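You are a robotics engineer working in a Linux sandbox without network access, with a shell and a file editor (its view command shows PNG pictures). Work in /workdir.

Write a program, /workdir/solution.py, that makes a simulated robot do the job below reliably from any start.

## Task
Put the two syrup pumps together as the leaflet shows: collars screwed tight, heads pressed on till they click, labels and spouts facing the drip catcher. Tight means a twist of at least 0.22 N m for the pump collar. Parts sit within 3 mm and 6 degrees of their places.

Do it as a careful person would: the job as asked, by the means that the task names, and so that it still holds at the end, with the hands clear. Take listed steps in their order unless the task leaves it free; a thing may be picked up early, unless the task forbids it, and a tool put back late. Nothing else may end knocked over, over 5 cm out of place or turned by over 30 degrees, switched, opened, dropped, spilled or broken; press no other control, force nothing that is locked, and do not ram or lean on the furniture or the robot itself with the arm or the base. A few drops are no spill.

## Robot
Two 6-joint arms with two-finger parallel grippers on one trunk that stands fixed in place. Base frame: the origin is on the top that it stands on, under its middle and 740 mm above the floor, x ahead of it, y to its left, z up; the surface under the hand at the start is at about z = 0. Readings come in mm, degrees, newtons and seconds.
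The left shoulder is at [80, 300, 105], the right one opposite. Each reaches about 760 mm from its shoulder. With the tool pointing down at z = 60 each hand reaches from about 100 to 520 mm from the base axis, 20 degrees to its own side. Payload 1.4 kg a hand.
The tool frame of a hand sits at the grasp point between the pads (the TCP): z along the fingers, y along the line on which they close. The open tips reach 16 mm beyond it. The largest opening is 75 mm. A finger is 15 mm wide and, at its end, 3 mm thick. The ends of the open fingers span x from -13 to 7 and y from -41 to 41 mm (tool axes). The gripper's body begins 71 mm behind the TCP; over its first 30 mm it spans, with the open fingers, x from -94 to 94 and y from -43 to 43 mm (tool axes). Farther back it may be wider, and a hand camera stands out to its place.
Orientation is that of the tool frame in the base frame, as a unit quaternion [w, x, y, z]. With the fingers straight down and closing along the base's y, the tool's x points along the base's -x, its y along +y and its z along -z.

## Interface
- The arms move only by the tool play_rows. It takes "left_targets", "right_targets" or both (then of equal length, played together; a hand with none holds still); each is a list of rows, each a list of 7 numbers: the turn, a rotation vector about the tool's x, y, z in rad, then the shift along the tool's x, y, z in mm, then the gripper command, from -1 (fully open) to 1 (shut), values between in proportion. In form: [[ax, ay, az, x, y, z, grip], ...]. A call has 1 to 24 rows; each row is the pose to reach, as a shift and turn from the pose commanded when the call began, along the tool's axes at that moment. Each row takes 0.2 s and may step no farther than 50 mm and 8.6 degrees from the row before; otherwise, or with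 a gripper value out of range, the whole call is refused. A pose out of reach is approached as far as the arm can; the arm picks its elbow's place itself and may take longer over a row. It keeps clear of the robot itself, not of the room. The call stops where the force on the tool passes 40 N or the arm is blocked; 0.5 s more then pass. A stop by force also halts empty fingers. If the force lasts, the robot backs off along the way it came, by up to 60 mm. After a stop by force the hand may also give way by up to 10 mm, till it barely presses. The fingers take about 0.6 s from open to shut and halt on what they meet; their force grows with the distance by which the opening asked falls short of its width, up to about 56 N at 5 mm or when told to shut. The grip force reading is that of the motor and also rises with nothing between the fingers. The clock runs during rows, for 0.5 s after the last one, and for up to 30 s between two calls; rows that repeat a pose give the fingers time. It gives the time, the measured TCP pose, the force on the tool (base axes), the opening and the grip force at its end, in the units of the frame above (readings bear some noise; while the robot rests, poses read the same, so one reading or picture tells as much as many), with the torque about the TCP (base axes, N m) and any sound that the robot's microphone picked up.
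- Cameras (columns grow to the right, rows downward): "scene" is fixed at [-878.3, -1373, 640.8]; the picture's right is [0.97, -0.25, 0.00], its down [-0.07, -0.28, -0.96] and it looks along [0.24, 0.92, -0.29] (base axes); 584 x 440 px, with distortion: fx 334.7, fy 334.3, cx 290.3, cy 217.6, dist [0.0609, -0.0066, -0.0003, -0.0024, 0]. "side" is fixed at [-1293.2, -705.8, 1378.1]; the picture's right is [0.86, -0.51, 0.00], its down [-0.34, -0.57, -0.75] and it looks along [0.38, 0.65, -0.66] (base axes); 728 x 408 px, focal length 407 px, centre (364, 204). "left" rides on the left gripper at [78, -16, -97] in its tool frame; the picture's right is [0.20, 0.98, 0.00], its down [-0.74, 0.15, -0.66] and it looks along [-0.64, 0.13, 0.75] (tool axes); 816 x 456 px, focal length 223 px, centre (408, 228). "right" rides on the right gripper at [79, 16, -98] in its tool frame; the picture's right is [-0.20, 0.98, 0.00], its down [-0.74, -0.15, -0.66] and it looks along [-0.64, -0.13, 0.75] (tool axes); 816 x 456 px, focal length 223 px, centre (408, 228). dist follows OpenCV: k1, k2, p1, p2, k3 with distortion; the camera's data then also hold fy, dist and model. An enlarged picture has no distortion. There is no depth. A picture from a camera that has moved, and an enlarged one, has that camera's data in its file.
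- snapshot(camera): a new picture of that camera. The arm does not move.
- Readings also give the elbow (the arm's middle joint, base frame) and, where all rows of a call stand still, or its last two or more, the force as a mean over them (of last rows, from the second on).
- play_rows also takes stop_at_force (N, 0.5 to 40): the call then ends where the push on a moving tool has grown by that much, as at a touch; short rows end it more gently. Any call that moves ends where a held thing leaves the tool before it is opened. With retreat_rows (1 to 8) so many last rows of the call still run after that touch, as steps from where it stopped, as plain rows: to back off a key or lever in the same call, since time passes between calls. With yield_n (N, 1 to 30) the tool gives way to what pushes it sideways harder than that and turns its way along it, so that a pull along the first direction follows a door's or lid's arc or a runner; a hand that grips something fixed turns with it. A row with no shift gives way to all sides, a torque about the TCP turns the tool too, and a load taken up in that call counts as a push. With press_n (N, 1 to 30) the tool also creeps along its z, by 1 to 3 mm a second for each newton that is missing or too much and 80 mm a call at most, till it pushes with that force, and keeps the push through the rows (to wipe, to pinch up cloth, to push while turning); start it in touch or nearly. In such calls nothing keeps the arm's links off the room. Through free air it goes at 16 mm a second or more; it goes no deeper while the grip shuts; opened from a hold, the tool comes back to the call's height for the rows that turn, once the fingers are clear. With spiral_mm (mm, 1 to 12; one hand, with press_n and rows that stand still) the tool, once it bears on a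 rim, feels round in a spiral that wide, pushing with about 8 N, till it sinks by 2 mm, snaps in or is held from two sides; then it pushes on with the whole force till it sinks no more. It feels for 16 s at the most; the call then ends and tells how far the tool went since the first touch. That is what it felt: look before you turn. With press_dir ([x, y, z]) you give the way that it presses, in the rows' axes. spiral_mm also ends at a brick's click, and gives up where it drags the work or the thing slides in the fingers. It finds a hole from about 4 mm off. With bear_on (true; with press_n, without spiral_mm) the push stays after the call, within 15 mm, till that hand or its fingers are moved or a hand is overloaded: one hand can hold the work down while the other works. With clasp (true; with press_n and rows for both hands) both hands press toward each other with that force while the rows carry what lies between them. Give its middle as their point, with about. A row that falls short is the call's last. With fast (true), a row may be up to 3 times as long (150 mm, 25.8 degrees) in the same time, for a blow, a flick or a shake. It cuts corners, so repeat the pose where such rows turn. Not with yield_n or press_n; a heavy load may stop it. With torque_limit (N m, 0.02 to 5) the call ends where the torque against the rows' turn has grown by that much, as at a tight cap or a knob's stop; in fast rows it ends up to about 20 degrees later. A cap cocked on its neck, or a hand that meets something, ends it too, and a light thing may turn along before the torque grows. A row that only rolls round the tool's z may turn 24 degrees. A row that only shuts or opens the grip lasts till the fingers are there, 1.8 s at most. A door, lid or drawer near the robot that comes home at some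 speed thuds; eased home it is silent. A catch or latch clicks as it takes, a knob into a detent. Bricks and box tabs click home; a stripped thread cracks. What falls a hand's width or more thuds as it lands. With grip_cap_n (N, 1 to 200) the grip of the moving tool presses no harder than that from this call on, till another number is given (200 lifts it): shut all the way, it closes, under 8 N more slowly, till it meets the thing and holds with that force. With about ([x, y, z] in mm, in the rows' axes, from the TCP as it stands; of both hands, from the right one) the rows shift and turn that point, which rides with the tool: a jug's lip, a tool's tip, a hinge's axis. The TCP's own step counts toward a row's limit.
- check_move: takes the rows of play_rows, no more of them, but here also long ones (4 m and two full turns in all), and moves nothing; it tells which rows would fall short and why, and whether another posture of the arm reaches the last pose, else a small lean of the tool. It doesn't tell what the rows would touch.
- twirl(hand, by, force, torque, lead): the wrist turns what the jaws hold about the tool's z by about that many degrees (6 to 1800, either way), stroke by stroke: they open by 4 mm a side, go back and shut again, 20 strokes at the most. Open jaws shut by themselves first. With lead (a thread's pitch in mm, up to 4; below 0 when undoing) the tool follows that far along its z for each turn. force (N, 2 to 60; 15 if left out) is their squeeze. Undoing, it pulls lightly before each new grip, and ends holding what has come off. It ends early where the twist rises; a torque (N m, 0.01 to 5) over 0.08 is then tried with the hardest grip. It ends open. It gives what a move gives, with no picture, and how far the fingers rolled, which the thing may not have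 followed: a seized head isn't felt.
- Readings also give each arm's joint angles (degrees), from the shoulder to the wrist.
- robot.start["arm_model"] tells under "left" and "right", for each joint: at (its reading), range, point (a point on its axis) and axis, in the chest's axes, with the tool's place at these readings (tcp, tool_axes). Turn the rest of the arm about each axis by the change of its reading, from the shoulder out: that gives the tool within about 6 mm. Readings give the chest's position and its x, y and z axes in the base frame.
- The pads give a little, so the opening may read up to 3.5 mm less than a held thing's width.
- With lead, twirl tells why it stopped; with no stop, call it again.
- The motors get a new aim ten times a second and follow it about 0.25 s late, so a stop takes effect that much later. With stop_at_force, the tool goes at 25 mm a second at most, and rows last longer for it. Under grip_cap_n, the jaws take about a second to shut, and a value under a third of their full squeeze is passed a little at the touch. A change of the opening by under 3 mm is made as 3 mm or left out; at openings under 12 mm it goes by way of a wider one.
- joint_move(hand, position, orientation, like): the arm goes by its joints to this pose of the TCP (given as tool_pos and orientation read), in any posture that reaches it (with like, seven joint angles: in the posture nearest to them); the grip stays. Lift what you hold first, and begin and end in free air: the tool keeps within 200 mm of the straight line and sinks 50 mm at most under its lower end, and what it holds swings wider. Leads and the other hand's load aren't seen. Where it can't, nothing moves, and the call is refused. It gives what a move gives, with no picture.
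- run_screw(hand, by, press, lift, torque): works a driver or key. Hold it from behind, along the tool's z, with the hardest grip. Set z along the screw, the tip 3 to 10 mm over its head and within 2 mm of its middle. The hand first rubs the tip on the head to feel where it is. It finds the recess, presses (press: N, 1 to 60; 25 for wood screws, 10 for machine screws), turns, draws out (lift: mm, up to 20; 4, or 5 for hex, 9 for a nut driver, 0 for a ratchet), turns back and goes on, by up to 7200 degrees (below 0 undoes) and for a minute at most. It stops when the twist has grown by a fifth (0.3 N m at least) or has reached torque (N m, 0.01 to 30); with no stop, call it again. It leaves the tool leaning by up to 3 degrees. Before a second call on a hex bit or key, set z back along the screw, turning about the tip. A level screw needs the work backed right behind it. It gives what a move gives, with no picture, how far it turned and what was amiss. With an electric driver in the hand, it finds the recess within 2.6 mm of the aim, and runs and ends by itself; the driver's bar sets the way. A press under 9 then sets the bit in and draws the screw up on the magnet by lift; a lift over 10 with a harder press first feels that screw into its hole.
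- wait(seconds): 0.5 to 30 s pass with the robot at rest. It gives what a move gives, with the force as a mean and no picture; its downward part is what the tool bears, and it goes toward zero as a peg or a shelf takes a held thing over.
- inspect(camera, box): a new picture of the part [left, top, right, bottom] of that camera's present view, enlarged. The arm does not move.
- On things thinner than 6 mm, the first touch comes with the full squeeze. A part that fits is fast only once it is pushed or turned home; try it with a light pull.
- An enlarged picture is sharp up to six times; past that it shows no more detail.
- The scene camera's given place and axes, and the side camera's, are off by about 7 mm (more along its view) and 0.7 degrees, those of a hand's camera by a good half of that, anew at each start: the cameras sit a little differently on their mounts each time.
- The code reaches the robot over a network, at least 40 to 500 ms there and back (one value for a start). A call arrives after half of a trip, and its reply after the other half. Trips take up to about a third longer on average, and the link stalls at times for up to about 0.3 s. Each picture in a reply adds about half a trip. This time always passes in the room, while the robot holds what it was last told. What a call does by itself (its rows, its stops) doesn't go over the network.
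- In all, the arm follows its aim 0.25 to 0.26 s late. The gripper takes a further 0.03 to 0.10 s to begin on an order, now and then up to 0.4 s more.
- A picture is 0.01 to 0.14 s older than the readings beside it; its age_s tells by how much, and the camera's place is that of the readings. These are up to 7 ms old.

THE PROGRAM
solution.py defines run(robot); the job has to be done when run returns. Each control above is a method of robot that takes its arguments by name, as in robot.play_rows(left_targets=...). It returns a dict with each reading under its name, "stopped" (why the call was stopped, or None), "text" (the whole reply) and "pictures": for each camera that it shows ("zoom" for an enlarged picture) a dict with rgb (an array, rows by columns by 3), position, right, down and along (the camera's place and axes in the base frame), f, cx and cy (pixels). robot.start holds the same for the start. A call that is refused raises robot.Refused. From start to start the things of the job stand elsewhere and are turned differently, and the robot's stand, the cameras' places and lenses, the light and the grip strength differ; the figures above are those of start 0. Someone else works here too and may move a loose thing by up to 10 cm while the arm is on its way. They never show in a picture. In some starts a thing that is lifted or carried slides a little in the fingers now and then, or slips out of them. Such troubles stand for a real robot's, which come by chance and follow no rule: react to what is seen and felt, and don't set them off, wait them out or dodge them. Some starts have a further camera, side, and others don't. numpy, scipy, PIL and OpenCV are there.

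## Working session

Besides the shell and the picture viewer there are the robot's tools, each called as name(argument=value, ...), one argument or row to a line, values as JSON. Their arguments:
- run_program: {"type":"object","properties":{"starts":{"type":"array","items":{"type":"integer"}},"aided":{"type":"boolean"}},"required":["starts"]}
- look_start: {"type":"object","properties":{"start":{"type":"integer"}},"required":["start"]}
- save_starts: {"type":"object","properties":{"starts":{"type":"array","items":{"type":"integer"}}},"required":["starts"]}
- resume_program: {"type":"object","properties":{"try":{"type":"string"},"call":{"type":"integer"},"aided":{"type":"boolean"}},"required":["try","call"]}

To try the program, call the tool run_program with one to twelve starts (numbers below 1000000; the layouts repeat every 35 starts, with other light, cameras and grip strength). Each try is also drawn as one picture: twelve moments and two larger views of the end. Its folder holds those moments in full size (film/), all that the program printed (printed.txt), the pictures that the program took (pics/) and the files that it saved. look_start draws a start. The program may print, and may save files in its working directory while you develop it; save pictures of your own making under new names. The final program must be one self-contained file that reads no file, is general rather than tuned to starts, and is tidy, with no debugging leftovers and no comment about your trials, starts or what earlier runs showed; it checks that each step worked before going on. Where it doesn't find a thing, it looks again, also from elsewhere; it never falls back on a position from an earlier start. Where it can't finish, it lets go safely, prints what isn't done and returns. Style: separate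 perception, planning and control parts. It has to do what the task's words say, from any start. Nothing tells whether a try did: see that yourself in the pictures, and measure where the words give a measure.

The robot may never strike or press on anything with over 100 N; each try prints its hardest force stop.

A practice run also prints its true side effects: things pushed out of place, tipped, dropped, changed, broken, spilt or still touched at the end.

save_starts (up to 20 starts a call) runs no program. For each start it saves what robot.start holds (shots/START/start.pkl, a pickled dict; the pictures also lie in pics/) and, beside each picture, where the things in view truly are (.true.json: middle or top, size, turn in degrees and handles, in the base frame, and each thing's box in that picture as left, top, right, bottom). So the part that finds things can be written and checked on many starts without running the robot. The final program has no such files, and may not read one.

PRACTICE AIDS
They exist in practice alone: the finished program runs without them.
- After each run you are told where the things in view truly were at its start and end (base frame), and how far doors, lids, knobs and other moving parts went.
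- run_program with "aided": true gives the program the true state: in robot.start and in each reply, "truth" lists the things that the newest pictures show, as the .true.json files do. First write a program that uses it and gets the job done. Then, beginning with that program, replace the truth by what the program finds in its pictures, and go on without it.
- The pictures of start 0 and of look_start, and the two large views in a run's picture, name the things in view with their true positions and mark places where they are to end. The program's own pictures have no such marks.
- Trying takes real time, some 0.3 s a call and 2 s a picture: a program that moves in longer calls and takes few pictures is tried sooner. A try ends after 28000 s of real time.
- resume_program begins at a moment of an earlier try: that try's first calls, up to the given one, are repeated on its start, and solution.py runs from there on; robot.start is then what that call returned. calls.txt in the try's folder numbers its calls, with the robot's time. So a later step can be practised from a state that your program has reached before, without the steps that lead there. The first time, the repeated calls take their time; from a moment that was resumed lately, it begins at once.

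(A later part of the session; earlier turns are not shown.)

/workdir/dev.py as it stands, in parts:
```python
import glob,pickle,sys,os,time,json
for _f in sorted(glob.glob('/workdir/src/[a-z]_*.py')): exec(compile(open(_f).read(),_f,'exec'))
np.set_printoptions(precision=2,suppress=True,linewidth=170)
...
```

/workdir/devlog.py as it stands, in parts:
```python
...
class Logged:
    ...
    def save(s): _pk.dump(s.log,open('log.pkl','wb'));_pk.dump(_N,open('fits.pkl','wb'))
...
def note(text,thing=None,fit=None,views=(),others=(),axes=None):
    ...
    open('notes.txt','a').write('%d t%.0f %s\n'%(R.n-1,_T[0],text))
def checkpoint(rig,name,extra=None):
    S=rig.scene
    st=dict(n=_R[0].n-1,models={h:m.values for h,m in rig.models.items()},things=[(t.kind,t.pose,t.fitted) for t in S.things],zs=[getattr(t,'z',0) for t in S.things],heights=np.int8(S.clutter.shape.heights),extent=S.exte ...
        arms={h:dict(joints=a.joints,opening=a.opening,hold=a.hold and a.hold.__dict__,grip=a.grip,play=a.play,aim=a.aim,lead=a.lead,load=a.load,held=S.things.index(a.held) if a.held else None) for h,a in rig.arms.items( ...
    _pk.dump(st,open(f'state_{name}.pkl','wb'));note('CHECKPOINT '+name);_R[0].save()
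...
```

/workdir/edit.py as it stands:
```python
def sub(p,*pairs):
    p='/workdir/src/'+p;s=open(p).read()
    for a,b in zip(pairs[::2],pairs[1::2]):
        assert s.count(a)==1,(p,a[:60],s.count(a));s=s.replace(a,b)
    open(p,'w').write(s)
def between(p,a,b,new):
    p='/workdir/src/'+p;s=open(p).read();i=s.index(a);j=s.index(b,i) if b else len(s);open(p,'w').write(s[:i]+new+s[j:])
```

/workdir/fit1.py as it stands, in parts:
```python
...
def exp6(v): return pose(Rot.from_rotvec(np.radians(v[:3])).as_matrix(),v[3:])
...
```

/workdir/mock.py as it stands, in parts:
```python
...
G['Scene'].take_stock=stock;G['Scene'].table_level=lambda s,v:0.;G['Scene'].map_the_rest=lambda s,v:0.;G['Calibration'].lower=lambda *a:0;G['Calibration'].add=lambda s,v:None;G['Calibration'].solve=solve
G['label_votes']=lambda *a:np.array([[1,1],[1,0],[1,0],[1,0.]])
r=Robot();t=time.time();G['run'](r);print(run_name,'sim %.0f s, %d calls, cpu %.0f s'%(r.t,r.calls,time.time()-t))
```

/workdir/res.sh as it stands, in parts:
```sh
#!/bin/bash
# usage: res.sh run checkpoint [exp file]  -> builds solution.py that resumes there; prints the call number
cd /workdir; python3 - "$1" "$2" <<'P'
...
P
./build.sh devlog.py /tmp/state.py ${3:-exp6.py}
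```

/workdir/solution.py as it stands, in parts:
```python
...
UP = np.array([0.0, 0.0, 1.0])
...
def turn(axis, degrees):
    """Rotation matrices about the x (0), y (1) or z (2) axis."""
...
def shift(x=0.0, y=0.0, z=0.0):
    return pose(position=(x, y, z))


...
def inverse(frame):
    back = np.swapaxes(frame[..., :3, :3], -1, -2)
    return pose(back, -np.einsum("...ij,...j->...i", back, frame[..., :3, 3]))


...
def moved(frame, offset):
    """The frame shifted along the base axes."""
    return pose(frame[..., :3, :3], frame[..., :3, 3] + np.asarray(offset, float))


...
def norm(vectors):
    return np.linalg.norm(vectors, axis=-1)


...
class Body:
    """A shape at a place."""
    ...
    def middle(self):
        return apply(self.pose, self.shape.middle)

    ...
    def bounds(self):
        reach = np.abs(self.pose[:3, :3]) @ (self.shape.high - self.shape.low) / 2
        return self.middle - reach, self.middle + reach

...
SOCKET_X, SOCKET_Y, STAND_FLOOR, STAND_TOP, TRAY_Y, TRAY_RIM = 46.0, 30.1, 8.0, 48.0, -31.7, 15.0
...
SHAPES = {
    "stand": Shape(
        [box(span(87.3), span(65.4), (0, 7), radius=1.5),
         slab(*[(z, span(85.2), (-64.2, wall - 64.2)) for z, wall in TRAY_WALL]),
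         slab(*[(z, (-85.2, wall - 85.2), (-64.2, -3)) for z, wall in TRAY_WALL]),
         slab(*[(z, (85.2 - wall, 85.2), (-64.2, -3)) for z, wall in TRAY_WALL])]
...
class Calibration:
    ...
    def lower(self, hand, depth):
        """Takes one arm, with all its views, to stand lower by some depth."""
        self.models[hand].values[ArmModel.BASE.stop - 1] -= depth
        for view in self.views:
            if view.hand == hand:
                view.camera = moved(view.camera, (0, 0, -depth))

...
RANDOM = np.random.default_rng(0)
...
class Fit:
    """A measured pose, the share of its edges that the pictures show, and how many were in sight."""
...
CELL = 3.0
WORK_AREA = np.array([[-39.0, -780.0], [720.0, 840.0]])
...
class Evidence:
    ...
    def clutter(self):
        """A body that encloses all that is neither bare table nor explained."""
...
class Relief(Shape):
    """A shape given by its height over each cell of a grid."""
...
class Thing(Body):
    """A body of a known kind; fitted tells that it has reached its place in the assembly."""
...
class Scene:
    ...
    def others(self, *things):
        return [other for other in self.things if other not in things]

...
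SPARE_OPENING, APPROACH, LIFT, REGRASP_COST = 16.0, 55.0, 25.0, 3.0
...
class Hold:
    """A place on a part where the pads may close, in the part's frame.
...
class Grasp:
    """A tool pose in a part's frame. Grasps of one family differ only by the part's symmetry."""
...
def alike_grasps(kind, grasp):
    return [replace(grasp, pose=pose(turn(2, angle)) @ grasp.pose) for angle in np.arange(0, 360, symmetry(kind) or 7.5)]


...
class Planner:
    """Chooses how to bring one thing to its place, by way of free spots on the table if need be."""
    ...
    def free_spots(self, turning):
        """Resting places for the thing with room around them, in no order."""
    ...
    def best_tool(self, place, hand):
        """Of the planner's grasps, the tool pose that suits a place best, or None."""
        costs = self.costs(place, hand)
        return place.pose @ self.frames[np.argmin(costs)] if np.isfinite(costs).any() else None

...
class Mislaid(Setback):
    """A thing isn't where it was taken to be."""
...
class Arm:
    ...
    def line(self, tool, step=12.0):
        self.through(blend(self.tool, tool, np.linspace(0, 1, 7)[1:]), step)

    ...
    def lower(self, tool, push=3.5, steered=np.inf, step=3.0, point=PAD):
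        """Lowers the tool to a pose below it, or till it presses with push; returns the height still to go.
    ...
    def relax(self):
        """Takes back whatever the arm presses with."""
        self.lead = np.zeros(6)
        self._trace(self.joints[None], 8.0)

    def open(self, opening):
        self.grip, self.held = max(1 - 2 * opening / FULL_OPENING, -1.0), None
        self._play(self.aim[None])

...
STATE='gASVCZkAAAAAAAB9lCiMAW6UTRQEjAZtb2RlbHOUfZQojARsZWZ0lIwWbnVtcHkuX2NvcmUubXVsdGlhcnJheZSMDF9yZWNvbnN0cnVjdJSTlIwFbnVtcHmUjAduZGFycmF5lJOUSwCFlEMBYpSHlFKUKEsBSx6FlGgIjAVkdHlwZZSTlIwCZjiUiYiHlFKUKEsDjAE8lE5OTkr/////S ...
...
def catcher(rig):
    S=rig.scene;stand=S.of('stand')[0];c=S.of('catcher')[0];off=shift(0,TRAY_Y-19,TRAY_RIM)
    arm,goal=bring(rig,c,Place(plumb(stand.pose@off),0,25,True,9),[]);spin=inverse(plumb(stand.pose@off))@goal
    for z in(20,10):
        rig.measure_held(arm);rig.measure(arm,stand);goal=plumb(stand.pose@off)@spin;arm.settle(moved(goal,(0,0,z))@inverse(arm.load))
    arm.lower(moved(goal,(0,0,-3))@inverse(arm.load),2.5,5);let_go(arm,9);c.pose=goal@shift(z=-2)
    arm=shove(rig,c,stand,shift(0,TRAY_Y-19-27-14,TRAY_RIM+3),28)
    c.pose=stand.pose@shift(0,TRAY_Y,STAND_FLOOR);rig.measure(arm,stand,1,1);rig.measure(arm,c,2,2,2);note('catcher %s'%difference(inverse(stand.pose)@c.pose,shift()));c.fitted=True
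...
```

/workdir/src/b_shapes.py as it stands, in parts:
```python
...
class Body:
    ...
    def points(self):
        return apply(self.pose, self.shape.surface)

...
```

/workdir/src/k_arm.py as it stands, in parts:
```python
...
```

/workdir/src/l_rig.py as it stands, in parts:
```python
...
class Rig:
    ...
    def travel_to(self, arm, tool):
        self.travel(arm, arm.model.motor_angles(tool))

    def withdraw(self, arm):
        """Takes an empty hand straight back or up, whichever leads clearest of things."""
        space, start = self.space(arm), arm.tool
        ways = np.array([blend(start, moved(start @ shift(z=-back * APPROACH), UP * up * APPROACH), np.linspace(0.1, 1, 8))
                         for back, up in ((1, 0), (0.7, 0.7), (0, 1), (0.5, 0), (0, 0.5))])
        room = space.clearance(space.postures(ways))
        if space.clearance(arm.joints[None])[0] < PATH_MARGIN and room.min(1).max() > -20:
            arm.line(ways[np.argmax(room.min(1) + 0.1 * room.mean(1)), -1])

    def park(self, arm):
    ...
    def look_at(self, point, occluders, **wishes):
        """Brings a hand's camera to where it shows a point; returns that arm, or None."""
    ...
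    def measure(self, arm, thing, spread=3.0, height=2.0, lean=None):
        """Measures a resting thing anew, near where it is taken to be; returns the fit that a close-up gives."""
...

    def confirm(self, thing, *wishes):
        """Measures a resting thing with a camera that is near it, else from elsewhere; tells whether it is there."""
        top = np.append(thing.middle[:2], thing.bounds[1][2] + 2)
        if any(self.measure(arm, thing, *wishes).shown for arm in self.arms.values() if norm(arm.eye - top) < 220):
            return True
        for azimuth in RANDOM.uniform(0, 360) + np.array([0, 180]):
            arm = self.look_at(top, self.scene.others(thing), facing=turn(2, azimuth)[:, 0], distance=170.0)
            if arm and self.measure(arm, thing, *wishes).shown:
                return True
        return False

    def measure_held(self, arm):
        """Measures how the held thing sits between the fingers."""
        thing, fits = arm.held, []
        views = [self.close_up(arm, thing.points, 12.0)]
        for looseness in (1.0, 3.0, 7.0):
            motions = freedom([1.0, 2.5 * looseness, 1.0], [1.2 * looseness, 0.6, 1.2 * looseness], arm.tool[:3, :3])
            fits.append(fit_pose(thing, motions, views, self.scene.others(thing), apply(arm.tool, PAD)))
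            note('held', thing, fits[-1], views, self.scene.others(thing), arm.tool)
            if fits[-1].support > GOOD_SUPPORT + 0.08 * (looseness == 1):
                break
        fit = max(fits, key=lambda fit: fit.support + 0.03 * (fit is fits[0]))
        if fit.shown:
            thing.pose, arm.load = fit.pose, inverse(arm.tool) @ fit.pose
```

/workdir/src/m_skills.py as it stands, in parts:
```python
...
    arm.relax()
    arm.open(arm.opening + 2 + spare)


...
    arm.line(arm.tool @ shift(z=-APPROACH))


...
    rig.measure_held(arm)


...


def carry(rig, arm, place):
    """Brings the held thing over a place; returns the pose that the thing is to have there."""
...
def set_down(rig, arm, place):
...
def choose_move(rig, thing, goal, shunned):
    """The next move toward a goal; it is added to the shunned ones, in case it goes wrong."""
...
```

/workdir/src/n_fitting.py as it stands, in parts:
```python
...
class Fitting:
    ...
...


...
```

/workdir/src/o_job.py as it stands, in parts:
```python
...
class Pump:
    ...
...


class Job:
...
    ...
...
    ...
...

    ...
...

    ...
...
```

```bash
        sunk = min(self.thing.points[:, 2].min(), 0.0)
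        return Place(moved(self.thing.pose, UP * -sunk), rise=lift)

    def nudge(self, goal, shunned):
        """The best move that shifts the thing to a nearby pose without lifting it, or None."""
        end = Place(goal, rise=0.0, final=True)
        cost, move = self._move(self._options(self._start(0.0), shunned), self._options(end), end)
        return move if np.isfinite(cost) else None

    def next_move(self, goal, shunned):
        """The first move of the cheapest way to the goal, or None. The like of shunned moves is avoided.

        A jar whose label hasn't been seen is first stood on a free spot.
        """
        start, end = self._options(self._start(lift_to_free(self.scene, self.thing)), shunned), self._options(goal)
        if not (np.isfinite(start[0]).any() and np.isfinite(end[0]).any()):
            return None
        is_jar, stops = self.thing.kind in JARS, []
        best = (np.inf, None) if is_jar and not self.thing.label_known else self._move(start, end, goal)
        for count, spot in enumerate(self.free_spots(self.thing.is_tumbled and not is_jar)):
            if best[0] < start[0].min() + end[0].min() + REGRASP_COST + count / 12 or count > 150:
                break
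            options = self._options(spot)
            (before, move), after = self._move(start, options, spot), (options[0] + end[0]).min()
            before += norm((spot.pose - self.thing.pose)[:2, 3]) / 500
            ways = [(before + after + REGRASP_COST, move)]
            for other_before, other_move, other_options, other_after in stops:
                between = (options[0] + other_options[0]).min() + 2 * REGRASP_COST
                ways += [(before + between + other_after, move), (other_before + between + after, other_move)]
            best = min([best] + ways, key=lambda way: way[0])
            stops.append((before, move, options, after))
        return best[1] if np.isfinite(best[0]) else None

    def can_carry(self, move, in_the_way):
        """Whether there is a way from where the thing rests to the place of a move."""
        space = Space(self.models[move.hand], self.obstacles + in_the_way, move.grasp.hold.width,
                      Body(self.thing.shape, inverse(move.grasp.pose)), keep_level=self.thing.is_standing_jar)
        ends = np.array([moved(self.thing.pose, UP * lift_to_free(self.scene, self.thing)),
                         moved(move.place.pose, UP * move.place.rise)])
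        joints = space.model.motor_angles(ends @ move.grasp.pose)
        return np.isfinite(joints).all() and space.route(*joints) is not None


''')
sub('h_grasps.py','''            points = apply(body.pose, body.shape.surface[::4])
            if all(other.distance(points).min() > 24''','''            if all(other.distance(body.points[::4]).min() > 24''',
'''def longest_stroke(models, obstacles, collar, hands):
    """For turning a collar clockwise: the hand, its first grasp and the angle that it can sweep from there."""
''','''def best_stroke(models, obstacles, collar, shunned):
    """For turning a collar clockwise: a move with the first grasp, and the angle that it can sweep from there."""
''','itertools.product(hands, range(-20, 80, 10))','itertools.product(HANDS, range(-20, 80, 10))',
'''        costs = station_costs(space, np.stack([tools, tools @ shift(z=-APPROACH)], 1))
''','''        costs = station_costs(space, np.stack([tools, tools @ shift(z=-APPROACH)], 1)) + dislike(hand, grasps, shunned)
''','''    best = min(options, key=lambda option: option[0], default=(np.inf,))
    return best[1:] if np.isfinite(best[0]) else None
''','''    cost, hand, grasp, angle = min(options, key=lambda option: option[0], default=(np.inf, None, None, None))
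    return (Move(hand, Grasp(grasp, hold), Place(collar.pose)), angle) if np.isfinite(cost) else None
''','''    family: int
    cost: float
''','''    family: int = 0
    cost: float = 0.0
''','''    def _dislike(self, hand, shunned):
        """For each grasp: an added cost for being like those of some moves that went wrong."""
        gaps = [norm(difference(self.frames, move.grasp.pose)) for move in shunned if move.hand == hand]
        return sum(4 * np.exp(-(gap / 30) ** 2) for gap in gaps)

''','','''self._dislike(hand, shunned)''','''dislike(hand, self.frames, shunned)''',
'''def hidden_from(''','''def dislike(hand, grasps, shunned):
    """For grasp poses: an added cost for being like those of some moves that went wrong."""
    gaps = [norm(difference(grasps, move.grasp.pose)) for move in shunned if move.hand == hand]
    return sum(4 * np.exp(-(gap / 30) ** 2) for gap in gaps)


def hidden_from(''')
E
cat > src/m_skills.py <<'E'
# ======================================================================================
# Control: picking and placing
# ======================================================================================

SQUEEZE = {"catcher": 25, "brown jar": 40, "honey jar": 40, "barrel": 25, "spring": 12, "plunger": 25, "collar": 35, "head": 35}


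def grip(arm, thing, tool, hold):
    """Goes straight to a tool pose and shuts the fingers on a thing."""
    arm.line(tool, 8.0)
    arm.settle(tool)
    arm.shut(SQUEEZE[thing.kind])
    note('gripped %.1f of %.1f miss %.1f' % (arm.opening, hold.width, arm.miss(tool)))
    if not -4.5 < arm.opening - hold.width < 2.5:
        raise Mislaid(thing, f"the fingers missed the {thing.kind}")


def release(arm, spare=SPARE_OPENING):
    arm.relax()
    arm.open(arm.opening + 2 + spare)


def back_off(arm):
    arm.line(arm.tool @ shift(z=-APPROACH))


def approach(rig, thing, move):
    """Brings the open hand of a move near a thing, and measures the thing on the way; returns the arm."""
    arm, planned = rig.free_arm(move.hand), thing.middle
    arm.open(move.grasp.hold.width + SPARE_OPENING)
    rig.travel_to(arm, thing.pose @ move.grasp.pose @ shift(z=-APPROACH))
    if not rig.measure(arm, thing).shown:
        raise Mislaid(thing, f"the {thing.kind} isn't where it was")
    if norm(thing.middle - planned) > 14:
        raise Setback(f"the {thing.kind} has been moved")
    arm.settle(thing.pose @ move.grasp.pose @ shift(z=-APPROACH / 2), 1.5)
    if rig.measure(arm, thing, 1.0, 1.0).refuted:
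        raise Mislaid(thing, f"the {thing.kind} isn't where it was")
    return arm


def take(rig, thing, move):
    """Takes hold of a thing with the grasp of a move; returns the arm."""
    arm = approach(rig, thing, move)
    grip(arm, thing, thing.pose @ move.grasp.pose, move.grasp.hold)
    arm.held, arm.hold, arm.load = thing, move.grasp.hold, inverse(arm.tool) @ thing.pose
    return arm


def lift(rig, arm):
    arm.line(moved(arm.tool, UP * lift_to_free(rig.scene, arm.held)), 8.0)
    rig.measure_held(arm)


def tool_for(rig, arm, place):
    """The tool pose that suits best to leave the held thing at a place, or None."""
    grasps = alike_grasps(arm.held.kind, Grasp(inverse(arm.load), arm.hold))
    return Planner(rig.scene, rig.models, arm.held, grasps).best_tool(place, arm.hand)


def carry(rig, arm, place):
    """Brings the held thing over a place; returns the pose that the thing is to have there."""
    tool = tool_for(rig, arm, place)
    if tool is None:
        raise Setback(f"the {arm.held.kind} can't be put down as it is held")
    rig.travel_to(arm, moved(tool, UP * place.rise))
    return tool @ arm.load


def set_down(rig, arm, place):
    """Puts the held thing on the table."""
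    thing, goal = arm.held, carry(rig, arm, place)
    rig.measure_held(arm)
    arm.settle(moved(goal, UP * 10) @ inverse(arm.load), 1.5)
    arm.lower(moved(goal, UP * -8) @ inverse(arm.load), 1.5, steered=12)
    release(arm)
    thing.pose = goal
    back_off(arm)
    if not rig.confirm(thing):
        raise Mislaid(thing, f"the {thing.kind} didn't stay where it was put")


def put_aside(rig, arm):
    """Puts the held thing on the nearest free spot that suits the way it is held."""
    thing = arm.held
    arm.relax()
    if thing.fitted:
        return release(arm)
    with suppress(Unreachable):
        lift(rig, arm)
    for turning in (False, True):
        spots = itertools.islice(Planner(rig.scene, rig.models, thing).free_spots(turning), 120)
        for spot in sorted(spots, key=lambda spot: norm((spot.pose - thing.pose)[:2, 3])):
            if tool_for(rig, arm, spot) is not None:
                with suppress(Unreachable):
                    return set_down(rig, arm, spot)
    raise Setback(f"there is no place to put the {thing.kind} down")


def choose_move(rig, thing, goal, shunned):
    """The next move toward a goal; it is added to the shunned ones, in case it goes wrong."""
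    planner = Planner(rig.scene, rig.models, thing)
    for _ in range(8):
        move = planner.next_move(goal, shunned)
        if move is None:
            break
        shunned.append(move)
        if planner.can_carry(move, rig.parked_bodies(OTHER[move.hand])):
            return move
    raise Setback(f"there is no way to bring the {thing.kind} to its place")


def bring(rig, thing, goal, shunned):
    """Brings a thing over its place in the assembly; returns the arm and the pose that the thing is to have."""
    for _ in range(5):
        if thing.is_standing_jar and not thing.label_known:
            rig.read_label(thing)
        move = choose_move(rig, thing, goal, shunned)
        note('move %s %s tilt %.0f final %s' % (thing.kind, move.hand, lean_of(move.grasp.pose @ pose(TOOL_DOWN)), move.place.final))
        arm = take(rig, thing, move)
        lift(rig, arm)
        if move.place.final:
            return arm, carry(rig, arm, goal)
        set_down(rig, arm, move.place)
        shunned.pop()
    raise Setback(f"there is no good grasp to fit the {thing.kind} with")
E
cat > src/n_fitting.py <<'E'
# ======================================================================================
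# Control: fitting, pushing, screwing and pressing
# ======================================================================================

THREAD_PITCH, COLLAR_TIGHT, TIGHT_TWIST, HEAD_HOME = 4.0, 123.8, 0.36, 176.5


@dataclass(frozen=True)
class Fitting:
    """How a part goes down onto its seat; heights are those of the part's foot in the seat's frame.

    It first meets the seat at entry, is let go at release and comes to rest at rest. It counts as in
    when it has come within slack of release. Its point at the height guide has to be steered best,
    toward the top of the last of the parts in over.
    """
    entry: float
    release: float
    rest: float
    slack: float
    over: tuple = ()
    guide: float = 0.0
    spare: float = SPARE_OPENING
    clicks: bool = False

    def place(self, seat):
        return Place(seat @ shift(z=self.rest), self.release - self.rest, self.entry + 14 - self.rest, True, self.spare)


def trial_offsets(toward):
    """Sideways offsets to try in turn, first along the camera's line of sight, where pictures tell least."""
    ahead = unit(toward * (1, 1, 0))
    steps = [(0, 0), (0, 0), (1.8, 0), (-1.8, 0), (0, 1.5), (0, -1.5), (3.3, 0), (-3.3, 0)]
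    return [along * ahead + across * np.cross(UP, ahead) for along, across in steps]


def find_stand(rig, arm, stand):
    """Measures the stand below the held part; where that hides it, the hand steps aside for the picture."""
    fits = [rig.measure(arm, stand, 2.0)]
    start, aside = arm.tool, unit(np.cross(UP, stand.middle - arm.eye))
    for offset in (aside * side * way + UP * rise for way, rise in ((65, 10), (90, 40)) for side in (1, -1)):
        space, way = rig.space(arm), blend(start, moved(start, offset), np.linspace(0.2, 1, 5))
        room = min(space.clearance(arm.joints[None])[0] - 1, 6)
        if not fits[-1].shown and space.clearance(space.postures(way)).min() > room:
            arm.line(way[-1])
            fits.append(rig.measure(arm, stand, 2.0))
            arm.line(start)
    if not fits[-1].shown and any(fit.refuted for fit in fits):
        raise Mislaid(stand, "the stand isn't where it was")


def press_home(arm, seat):
    """Presses the held head straight down, harder and harder; tells whether it clicked."""
    tool, point = seat @ inverse(arm.load), apply(arm.load, (0, 0, 10))
    for force in range(4, 37, 2):
        if arm.clicked:
            arm.line(seat @ shift(z=HEAD_HOME) @ inverse(arm.load), 6.0)
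            break
        arm.through(arm.level_with(tool)[None], 6.0, (0, 0, -force), point)
        note('  press %.0f at %s strain %s' % (force, difference(arm.held.pose, seat), arm.force()))
    return arm.clicked


def sink(arm, seat, fitting):
    """Lowers the held part from above its seat, wiggling it where it sticks; tells whether it went in."""
    thing, guide = arm.held, apply(arm.load, (0, 0, fitting.guide))
    foot = fitting.release - 3 * (fitting.release == fitting.rest)
    tool = seat @ shift(z=foot) @ inverse(arm.load)
    left, before = arm.lower(tool, steered=fitting.entry + 1 - foot, point=guide), np.inf
    while thing.pose[2, 3] - seat[2, 3] > fitting.release + fitting.slack:
        if before - left < 2.5:
            return False
        arm.wiggle()
        left, before = arm.lower(tool, 4.5, point=guide), left
    return True


def insert(rig, arm, goal, locate_seat, fitting):
    """Brings the held part onto the seat that locate_seat measures; returns the seat, turned as the goal is."""
    thing = arm.held
    for offset in trial_offsets(thing.middle - arm.eye):
        for gap in (12.0, 7.0):
            rig.measure_held(arm)
            seat = moved(upright(*locate_seat(arm)[:3, 3], yaw_of(goal)), offset)
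            arm.settle(seat @ shift(z=fitting.entry + gap) @ inverse(arm.load), 0.8, apply(arm.load, (0, 0, fitting.guide)))
        note('over %s %s' % (thing.kind, difference(thing.pose, seat)))
        arm.clicked = False
        if sink(arm, seat, fitting) and (not fitting.clicks or press_home(arm, seat)):
            note('in %s %s' % (thing.kind, difference(thing.pose, seat)))
            return seat
        note('blocked %s %s' % (thing.kind, difference(thing.pose, seat)))
        arm.relax()
        arm.line(seat @ shift(z=fitting.entry + 13 + 12 * fitting.clicks) @ inverse(arm.load), 6.0)
    raise Setback(f"the {thing.kind} doesn't go in")


def shove(rig, thing, stand, way, length):
    """Pushes a thing with the shut fingertips; way is the frame, on the stand, along whose y they go."""
    plan = best_shove(rig.scene, rig.models, thing, stand.pose @ way, length)
    if plan is None:
        raise Setback(f"there is no room to push the {thing.kind}")
    arm, tool_on_stand = rig.free_arm(plan[0]), inverse(stand.pose) @ plan[1]
    arm.open(FULL_OPENING)
    rig.travel_to(arm, plan[1] @ shift(z=-APPROACH))
    if rig.measure(arm, stand).refuted:
        raise Mislaid(stand, "the stand isn't where it was")
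    arm.shut(10)
    tool, ahead = stand.pose @ tool_on_stand, (stand.pose @ way)[:3, 1]
    arm.line(moved(tool, UP * LIFT))
    if arm.lower(tool, steered=0, step=5.0) > 3:
        raise Setback(f"the fingers don't get down beside the {thing.kind}")
    for gone in np.arange(3, length + 9, 3):
        arm.through(moved(tool, ahead * gone)[None])
        note('  shove %.0f at %s strain %s' % (gone, apply(inverse(stand.pose), apply(arm.tool, PAD)), arm.force()))
        if (arm.tool - tool)[:3, 3] @ ahead > length or arm.force() @ ahead > 4:
            break
    arm.relax()
    arm.line(moved(arm.tool, -8 * ahead) @ shift(z=-APPROACH))
    arm.open(FULL_OPENING)


def turn_collar(arm, first, axis, angle, free_angle, twists):
    """One clockwise stroke from a tool pose; returns the angle turned and whether the collar has got tight.

    It goes in small steps beyond free_angle. twists gathers the torques, whose median is the running friction.
    """
    turned, rise = 0.0, 0.0
    while turned < angle and rise < TIGHT_TWIST:
        turned = min(turned + (9 if turned < free_angle and rise < 0.1 else 3 if rise < 0.2 else 1.5), angle)
        arm.through(spun(first, axis, -turned)[None], force=(0, 0, -3))
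        rise = arm.twist - min(np.median(twists), 0.2)
        twists.append(arm.twist)
        note('  turn %.1f got %.1f strain %s T %.2f rise %.2f' % (turned, -difference(arm.tool, first)[2], arm.force(), arm.twist, rise))
    return turned, rise >= TIGHT_TWIST


def screw(rig, collar, jar, shunned):
    """Turns a collar clockwise, stroke by stroke, till the torque rises as at the end of its thread."""
    plan = best_stroke(rig.models, rig.scene.obstacles(collar), collar, shunned)
    if plan is None:
        raise Setback("there is no room to turn the collar")
    (move, angle), twists = plan, [0.08] * 3
    shunned.append(move)
    note('stroke %s tilt %.0f angle %.0f' % (move.hand, lean_of(move.grasp.pose @ pose(TOOL_DOWN)), angle))
    arm = approach(rig, collar, move)
    rig.measure(arm, jar, 1.5)
    for _ in range(int(1100 / angle) + 1):
        first, axis = plumb(collar.pose) @ move.grasp.pose, collar.pose[:3, 3]
        grip(arm, collar, first, move.grasp.hold)
        free_angle = (axis[2] - jar.pose[2, 3] - COLLAR_TIGHT - 1.5) / THREAD_PITCH * 360
        turned, tight = turn_collar(arm, first, axis, angle, free_angle, twists)
        release(arm)
        if tight:
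            return back_off(arm)
        arm.through(np.array([spun(first, axis, -back) for back in np.linspace(turned, 0, 12)]), 16.0)
        rig.measure(arm, collar, 1.5, 2.0, 1.0)
    raise Setback("the collar doesn't get tight")
E
cat > src/o_job.py <<'E'
# ======================================================================================
# The job
# ======================================================================================

ATTEMPTS = 7
FITTINGS = {
    "jar": Fitting(entry=40, release=0, rest=0, slack=5),
    "barrel": Fitting(entry=134, release=35, rest=16.3, slack=12, over=("jar",), guide=60),
    "spring": Fitting(entry=149, release=137, rest=81.3, slack=5, over=("jar", "barrel"), spare=10),
    "plunger": Fitting(entry=149, release=114.2, rest=114.2, slack=12, over=("jar", "barrel")),
    "collar": Fitting(entry=189, release=129, rest=129, slack=5, over=("jar", "barrel", "plunger"), guide=27),
    "head": Fitting(entry=189, release=185, rest=185, slack=3, over=("jar", "collar", "plunger"), clicks=True),
}
CATCHER_OFFSET, SHOVE_GAP = 19.0, 14.0


@dataclass
class Pump:
    """One pump: its jar's kind, that jar's socket on the stand, and the parts fitted so far with their heights."""
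    jar: str
    socket: np.ndarray
    parts: dict = field(default_factory=dict)
    heights: dict = field(default_factory=dict)
    clicked: bool = False

    def kind(self, role):
        return self.jar if role == "jar" else role

    def add(self, role, thing, seat, height):
        thing.pose, thing.fitted = seat @ shift(z=height), True
        self.parts[role], self.heights[role] = thing, height

    def remove(self, role):
        self.parts.pop(role).fitted = False


class Job:
    """The steps of the leaflet. Each one can be taken up again after a setback, and ends with a check."""

    def __init__(self, robot):
        self.rig = Rig(robot)
        self.scene, self.shunned = self.rig.scene, []
        self.pumps = [Pump(jar, shift(x, SOCKET_Y, STAND_FLOOR)) for jar, x in zip(JARS, (-SOCKET_X, SOCKET_X))]

    def steps(self):
        steps = [("look over the table", self.rig.survey), ("put the drip catcher in its tray", self.fit_catcher)]
        for role, pump in itertools.product(FITTINGS, self.pumps):
            steps.append((f"fit the {pump.kind(role)}" + f" of the {pump.jar}" * (role != "jar"), partial(self.fit, pump, role)))
            if role == "collar":
                steps.append((f"tighten the collar of the {pump.jar}", partial(self.tighten, pump)))
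        steps += [(f"set the head of the {pump.jar} right", partial(self.set_head, pump)) for pump in self.pumps]
        return steps + [("take the hands clear", self.park)]

    def run(self):
        steps = self.steps()
        while steps and self.persist(steps[0][1]):
            steps.pop(0)
        if steps:
            self.persist(self.park)
            print("Not done: " + "; ".join(name for name, _ in steps) + ".")
        else:
            print("Both pumps are assembled.")

    def persist(self, step):
        """Tries a step till it works, and sets things in order after each setback; tells whether it worked."""
        self.shunned, mislaid = [], []
        for attempt in range(ATTEMPTS):
            try:
                if attempt:
                    self.free_hands()
                while mislaid:
                    self.rig.search_around(mislaid.pop())
                step()
                return True
            except Setback as setback:
                print(f"Setback: {setback}.")
                note('SETBACK %s' % setback + _tb.format_exc()[-700:])
                if isinstance(setback, Mislaid) and not setback.thing.fitted:
                    mislaid.append(setback.thing)
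        return False

    def free_hands(self):
        for arm in self.rig.arms.values():
            if arm.held:
                put_aside(self.rig, arm)
            elif arm.grip > 0:
                release(arm)
            self.rig.withdraw(arm)

    def park(self):
        self.free_hands()
        for arm in self.rig.arms.values():
            self.rig.park(arm)

    def loose(self, kind):
        """The things of a kind that aren't fitted yet; the table is searched again if none is known."""
        for searched in range(2):
            things = [thing for thing in self.scene.of(kind) if not thing.fitted]
            if things:
                return things
            if not searched:
                self.rig.search_everywhere(4)
        raise Setback(f"no {kind} can be found")

    @property
    def stand(self):
        return self.loose("stand")[0]

    def fit_catcher(self):
        """Lays the catcher on the tray's rim, where the fingers have room, and pushes it till it drops in."""
        stand, catcher = self.stand, (self.scene.of("catcher") or self.loose("catcher"))[0]
        for _ in range(4):
            local = Body(catcher.shape, inverse(stand.pose) @ catcher.pose)
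            x, y = local.middle[:2] - (0, TRAY_Y)
            note('catcher at %.1f %.1f top %.1f yaw %.1f' % (x, y, local.bounds[1][2], yaw_of(local.pose)))
            if abs(x) < 4 and abs(y) < 4 and local.bounds[1][2] < STAND_FLOOR + CATCHER_TOP + 3.2:
                catcher.fitted = True
                return
            if abs(x) > 12 or not -30 < y < 4 or abs(wrap(yaw_of(local.pose), 180)) > 12 or catcher.is_tumbled:
                self.lay_catcher(stand, catcher)
                continue
            heading, (half, gap) = ((90 * np.sign(x), (80, abs(x))) if abs(x) > 2.5 and y > -5 else (0, (27, abs(y))))
            way = shift(0, TRAY_Y, TRAY_RIM + 3) @ pose(turn(2, heading)) @ shift(y=-half - gap - SHOVE_GAP)
            shove(self.rig, catcher, stand, way, gap + SHOVE_GAP - 5)
            catcher.pose = stand.pose @ shift(0, TRAY_Y, STAND_FLOOR)
            self.rig.confirm(stand, 1.0, 1.0)
            if not self.rig.confirm(catcher, 3.0, 2.0, 2.5):
                raise Mislaid(catcher, "the catcher isn't in its tray")
        raise Setback("the catcher doesn't drop into its tray")

    def lay_catcher(self, stand, catcher):
        on_rim = shift(0, TRAY_Y - CATCHER_OFFSET, TRAY_RIM)
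        arm, goal = bring(self.rig, catcher, Place(plumb(stand.pose @ on_rim), final=True, spare=9), self.shunned)
        on_rim = inverse(plumb(stand.pose)) @ goal
        for gap in (20, 10):
            self.rig.measure_held(arm)
            find_stand(self.rig, arm, stand)
            goal = plumb(stand.pose) @ on_rim
            arm.settle(moved(goal, UP * gap) @ inverse(arm.load))
        arm.lower(moved(goal, UP * -3) @ inverse(arm.load), 1.5, steered=5)
        release(arm, 9)
        catcher.pose = goal
        back_off(arm)

    def seat(self, pump):
        """The frame at the foot of a pump, as far as it is known."""
        socket = self.stand.pose @ pump.socket
        return upright(*(pump.parts["jar"].pose if pump.parts else socket)[:3, 3], yaw_of(socket))

    def locate(self, pump, roles, arm):
        """The frame at the foot of a pump, with its axis through the top of the last of some parts as an arm sees it."""
        if not roles:
            find_stand(self.rig, arm, self.stand)
        seat, spread, fits = self.seat(pump), 2.0, []
        for role in roles:
            part, height = pump.parts[role], pump.heights[role]
            part.pose = upright(*seat[:2, 3], seat[2, 3] + height, yaw_of(part.pose))
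            fits.append(self.rig.measure(arm, part, spread, 2.0, 0.7))
            if fits[-1].shown:
                top = apply(part.pose, UP * part.shape.high[2])
                seat, spread = upright(*top - UP * (part.shape.high[2] + height), yaw_of(seat)), 0.7
        if fits and all(fit.refuted for fit in fits):
            raise Mislaid(self.stand, f"the {pump.jar} isn't where it was")
        return seat

    def fit(self, pump, role):
        if role not in pump.parts:
            self.place(pump, role)
        self.check(pump, role)

    def place(self, pump, role):
        """Fetches a part and puts it onto its seat. One that slips right over its seat may have fallen into it."""
        fitting, seat = FITTINGS[role], self.seat(pump)
        things = sorted(self.loose(pump.kind(role)), key=lambda thing: norm(thing.middle - seat[:3, 3]))
        thing = things[len(self.shunned) // 3 % len(things)]
        arm, goal = bring(self.rig, thing, fitting.place(seat), self.shunned)
        try:
            seat = insert(self.rig, arm, goal, partial(self.locate, pump, fitting.over), fitting)
        except Mislaid as setback:
            if setback.thing is thing:
                pump.add(role, thing, seat, fitting.rest)
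            raise
        pump.clicked = fitting.clicks
        release(arm, fitting.spare)
        pump.add(role, thing, seat, HEAD_HOME if pump.clicked else fitting.rest)
        back_off(arm)

    def check(self, pump, role):
        """Makes sure that a part rests on its seat; one that doesn't counts as loose again."""
        thing, fitting, seat = pump.parts[role], FITTINGS[role], self.seat(pump)
        if role == "spring":
            arm = self.rig.look_at(apply(seat, UP * 152), [], distance=130.0, elevations=(84, 90))
            if arm:
                self.locate(pump, ("barrel",), arm)
                self.rig.measure(arm, thing, 0.7, 2.0, 0.7)
            return
        shown = self.rig.confirm(thing, 1.5, 3.0, 1.5)
        error = difference(thing.pose, seat @ shift(z=pump.heights[role]))
        note('rests %s %s' % (thing.kind, error))
        if not shown:
            pump.remove(role)
            raise Mislaid(thing, f"the {thing.kind} isn't on its seat")
        if norm(error[3:5]) > 4 or abs(error[5]) > 3.5 and role != "head":
            pump.remove(role)
            raise Setback(f"the {thing.kind} hasn't gone all the way in")

    def tighten(self, pump):
        collar, jar = pump.parts["collar"], pump.parts["jar"]
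        screw(self.rig, collar, jar, self.shunned)
        shown = self.rig.confirm(collar, 1.0, 3.0, 1.0) and self.rig.confirm(jar, 1.0)
        pump.heights["collar"] = collar.pose[2, 3] - jar.pose[2, 3]
        note('tight at %.1f' % pump.heights["collar"])
        if not shown or pump.heights["collar"] > COLLAR_TIGHT + 2:
            raise Setback("the collar binds before the end of its thread")

    def set_head(self, pump):
        """Sees to it that a head has clicked and that its spout points at the catcher."""
        head = pump.parts["head"]
        for _ in range(3):
            if not self.rig.confirm(head, 1.5, 3.0, 1.0):
                raise Setback("the head can't be seen")
            seat = upright(*head.pose[:2, 3], self.seat(pump)[2, 3], yaw_of(self.stand.pose))
            note('head %s' % difference(head.pose, seat))
            if pump.clicked and abs(wrap(yaw_of(head.pose) - yaw_of(seat))) < 3:
                return
            move = Planner(self.scene, self.rig.models, head).nudge(upright(*head.pose[:3, 3], yaw_of(seat)), self.shunned)
            if move is None:
                raise Setback("there is no room to take hold of the head")
            self.shunned.append(move)
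            arm = take(self.rig, head, move)
            self.rig.measure_held(arm)
            arm.settle(upright(*head.pose[:3, 3], yaw_of(seat)) @ inverse(arm.load), 0.6)
            if not pump.clicked:
                arm.clicked = False
                pump.clicked = press_home(arm, seat)
            release(arm)
            back_off(arm)
        raise Setback("the head doesn't click and face the catcher")


def run(robot):
    Job(robot).run()
E
python3 - <<'E'
import sys;sys.path.insert(0,'/workdir')
from edit import *
sub('a_geometry.py','from functools import cached_property, lru_cache','from functools import cached_property, lru_cache, partial')
sub('k_arm.py','''class Mislaid(Setback):''','''class Unreachable(Setback):
    """A motion wasn't begun, for want of a way to its end."""


class Mislaid(Setback):''','''raise Setback(f"the {self.hand} arm can't reach the pose")''','''raise Unreachable(f"the {self.hand} arm can't reach the pose")''')
sub('l_rig.py','raise Setback(f"there is no clear way','raise Unreachable(f"there is no clear way')
E
```

```text
(no output)
```

```bash
cd /workdir && python3 - <<'E'
from edit import *
between('l_rig.py','    def confirm(','    def measure_held(','''    def confirm(self, thing, *wishes):
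        """Measures a resting thing with a camera that is near it, else from elsewhere; returns the best fit."""
        top = np.append(thing.middle[:2], thing.bounds[1][2] + 2)
        fits = [self.measure(arm, thing, *wishes) for arm in self.arms.values() if norm(arm.eye - top) < 220]
        for azimuth in RANDOM.uniform(0, 360) + np.array([0, 180]):
            if not any(fit.shown for fit in fits):
                arm = self.look_at(top, self.scene.others(thing), facing=turn(2, azimuth)[:, 0], distance=170.0)
                fits += [self.measure(arm, thing, *wishes)] if arm else []
        return max(fits, key=lambda fit: (fit.shown, fit.seen > 20, fit.support), default=Fit(thing.pose, 0.0, 0))

''')
sub('l_rig.py','''            arm.line(ways[np.argmax(room.min(1) + 0.1 * room.mean(1)), -1])
''','''            arm.line(ways[np.argmax(room.min(1) + 0.1 * room.mean(1) + (3, 0, 0, 0, 0)), -1])
''','"""Takes an empty hand straight back or up, whichever leads clearest of things."""','"""Takes an empty hand straight back, or up where that leads clearer of things."""')
sub('m_skills.py','''def back_off(arm):
    arm.line(arm.tool @ shift(z=-APPROACH))


''','','''    back_off(arm)
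    if not rig.confirm(thing):''','''    rig.withdraw(arm)
    if not rig.confirm(thing).shown:''')
between('m_skills.py','def put_aside(','def choose_move(','''def put_aside(rig, arm):
    """Puts the held thing on the nearest free spot that suits the way it is held, else down where it is."""
    thing = arm.held
    arm.relax()
    with suppress(Unreachable):
        lift(rig, arm)
    for turning in (False, True):
        spots = itertools.islice(Planner(rig.scene, rig.models, thing).free_spots(turning), 120)
        for spot in sorted(spots, key=lambda spot: norm((spot.pose - thing.pose)[:2, 3])):
            with suppress(Unreachable):
                return set_down(rig, arm, spot)
    with suppress(Unreachable):
        arm.lower(moved(arm.tool, UP * -thing.points[:, 2].min()), 1.5, step=6.0)
    release(arm)
    raise Mislaid(thing, f"there was no good place to put the {thing.kind} down")


''')
between('m_skills.py','def tool_for(','def set_down(','''def carry(rig, arm, place):
    """Brings the held thing over a place; returns the pose that the thing is to have there."""
    thing = arm.held
    grasps = alike_grasps(thing.kind, Grasp(inverse(arm.load), arm.hold))
    tool = Planner(rig.scene, rig.models, thing, grasps).best_tool(place, arm.hand)
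    if tool is None:
        raise Unreachable(f"the {thing.kind} can't be put down as it is held")
    rig.travel_to(arm, moved(tool, UP * place.rise))
    return tool @ arm.load


''')
sub('n_fitting.py','            return back_off(arm)\n','            return rig.withdraw(arm)\n')
sub('o_job.py','''        catcher.pose = goal
        back_off(arm)
''','''        catcher.pose = goal
        self.rig.withdraw(arm)
''','''fitting.rest)
        back_off(arm)
''','''fitting.rest)
        self.rig.withdraw(arm)
''','''            release(arm)
            back_off(arm)
''','''            release(arm)
            self.rig.withdraw(arm)
''','''            if arm.held:
                put_aside''','''            if arm.held and not arm.held.fitted:
                put_aside''','''            catcher.pose = stand.pose @ shift(0, TRAY_Y, STAND_FLOOR)
            self.rig.confirm(stand, 1.0, 1.0)
            if not self.rig.confirm(catcher, 3.0, 2.0, 2.5):
                raise Mislaid(catcher, "the catcher isn't in its tray")
''','''            self.rig.confirm(stand, 1.0, 1.0)
            for guess in (shift(0, TRAY_Y, STAND_FLOOR), local.pose):
                catcher.pose = stand.pose @ guess
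                if self.rig.confirm(catcher, 3.0, 2.0, 2.5).shown:
                    break
            else:
                raise Mislaid(catcher, "the catcher isn't in its tray")
''','''        if role not in pump.parts:
            self.place(pump, role)
        self.check(pump, role)
''','''        in_doubt = role in pump.parts
        if not in_doubt:
            self.place(pump, role)
        self.check(pump, role, in_doubt)
''','def check(self, pump, role):','def check(self, pump, role, in_doubt):','''        shown = self.rig.confirm(thing, 1.5, 3.0, 1.5)
''','''        fit = self.rig.confirm(thing, 1.5, 3.0, 1.5)
''','''        if not shown:
            pump.remove(role)''','''        if not fit.shown and (in_doubt or fit.refuted):
            pump.remove(role)''','''        shown = self.rig.confirm(collar, 1.0, 3.0, 1.0) and self.rig.confirm(jar, 1.0)
''','''        self.rig.confirm(collar, 1.0, 3.0, 1.0)
        self.rig.confirm(jar, 1.0)
''','if not shown or pump.heights["collar"] > COLLAR_TIGHT + 2:','if pump.heights["collar"] > COLLAR_TIGHT + 2:',
'if not self.rig.confirm(head, 1.5, 3.0, 1.0):','if not self.rig.confirm(head, 1.5, 3.0, 1.0).shown:')
s=open('devlog.py').read();i=s.index('def checkpoint');s=s[:i]+'''def checkpoint(job,name):
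    rig=job.rig;S=rig.scene;T=S.things+S.lost
    st=dict(n=_R[0].n-1,models={h:m.values for h,m in rig.models.items()},things=[(t.kind,t.pose,t.fitted) for t in T],labels=[t.label_known for t in T],lost=len(S.lost),heights=np.int8(S.clutter.shape.heights),extent=S.extent,
        pumps=[({r:T.index(t) for r,t in p.parts.items()},p.heights,p.clicked) for p in job.pumps],
        arms={h:dict(joints=a.joints,opening=a.opening,hold=a.hold and a.hold.__dict__,grip=a.grip,play=a.play,aim=a.aim,lead=a.lead,load=a.load,held=T.index(a.held) if a.held else None) for h,a in rig.arms.items()},name=name)
    _pk.dump(st,open(f'state_{name}.pkl','wb'));note('CHECKPOINT %s'%name);_R[0].save()
def restore(job,st):
    rig=job.rig;S=rig.scene
    for h,v in st['models'].items(): rig.models[h].values=v
    T=[Thing(SHAPES[k],p,k,f,l) for (k,p,f),l in zip(st['things'],st['labels'])];S.things,S.lost=T[:len(T)-st['lost']],T[len(T)-st['lost']:];S.clutter=Body(Relief(np.float64(st['heights']),2*CELL),shift(*WORK_AREA[0]));S.extent=st['extent']
    for p,(parts,heights,clicked) in zip(job.pumps,st['pumps']): p.parts,p.heights,p.clicked={r:T[i] for r,i in parts.items()},heights,clicked
    for h,d in st['arms'].items():
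        a=rig.arms[h];a.grip,a.play,a.aim,a.lead,a.load=d['grip'],d['play'],d['aim'],d['lead'],d['load'];a.hold=d['hold'] and Hold(**d['hold']);a.held=None if d['held'] is None else T[d['held']]
HOOKS={}
def run(robot):
    st=_pk.loads(_b64.b64decode(STATE)) if 'STATE' in globals() else None
    R=Logged(robot,st['n'] if st else 0);job=Job(R);steps=job.steps();first=0
    if st: restore(job,st);first=st['name']+1
    def wrapped(k,name,f):
        def g():
            note('STEP %d %s'%(k,name));f();checkpoint(job,k)
            if k in HOOKS: HOOKS[k](job)
        return name,g
    job.steps=lambda:[wrapped(k,*s) for k,s in enumerate(steps)][first:globals().get('LAST',99)+1]
    try:
        if 'first' in HOOKS: HOOKS['first'](job)
        job.run()
    except Exception as e:
        note(_tb.format_exc());print('CRASH',repr(e)[:200])
    finally:
        note('cpu %.0f'%_tm.process_time());R.save()
'''
open('devlog.py','w').write(s)
s=open('res.sh').read().replace('${3:-exp6.py}','$3');open('res.sh','w').write(s)
E
cat > build.sh <<'E'
#!/bin/bash
# usage: build.sh [extra dev files]; without any, the note(...) lines are stripped
cd /workdir; python3 - "$@" <<'P'
import glob,sys,re
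s='\n\n'.join(open(f).read() for f in sorted(glob.glob('src/[a-z]_*.py')))
if not sys.argv[1:]: s=re.sub(r'^ *note\(.*\n','',s,flags=re.M)
for f in sys.argv[1:]: s+='\n'+open(f).read()
open('solution.py','w').write(s);compile(s,'solution.py','exec')
P
E
./build.sh devlog.py && python3 -m pyflakes solution.py 2>&1 | head; python3 - <<'E'
s=open('/workdir/mock.py').read()
s=s.replace("G['label_votes']=lambda *a:np.array([[1,1],[1,0],[1,0],[1,0.]])","G['label_votes']=lambda *a:np.array([[1,1],[1,0],[1,0],[1,0.]])\nG['press_home']=lambda *a:True\nG['turn_collar']=lambda a,f,x,angle,*r:(angle,True)\nG['COLLAR_TIGHT']=129")
open('/workdir/mock.py','w').write(s)
E
(OMP_NUM_THREADS=1 python3 mock.py 008_start1 & OMP_NUM_THREADS=1 python3 mock.py 008_start9; wait) 2>&1 | tail -20
```

```text
python3.13: No module named pyflakes
Both pumps are assembled.
008_start1 sim 1465 s, 604 calls, cpu 38 s
Both pumps are assembled.
008_start9 sim 1495 s, 608 calls, cpu 49 s
```

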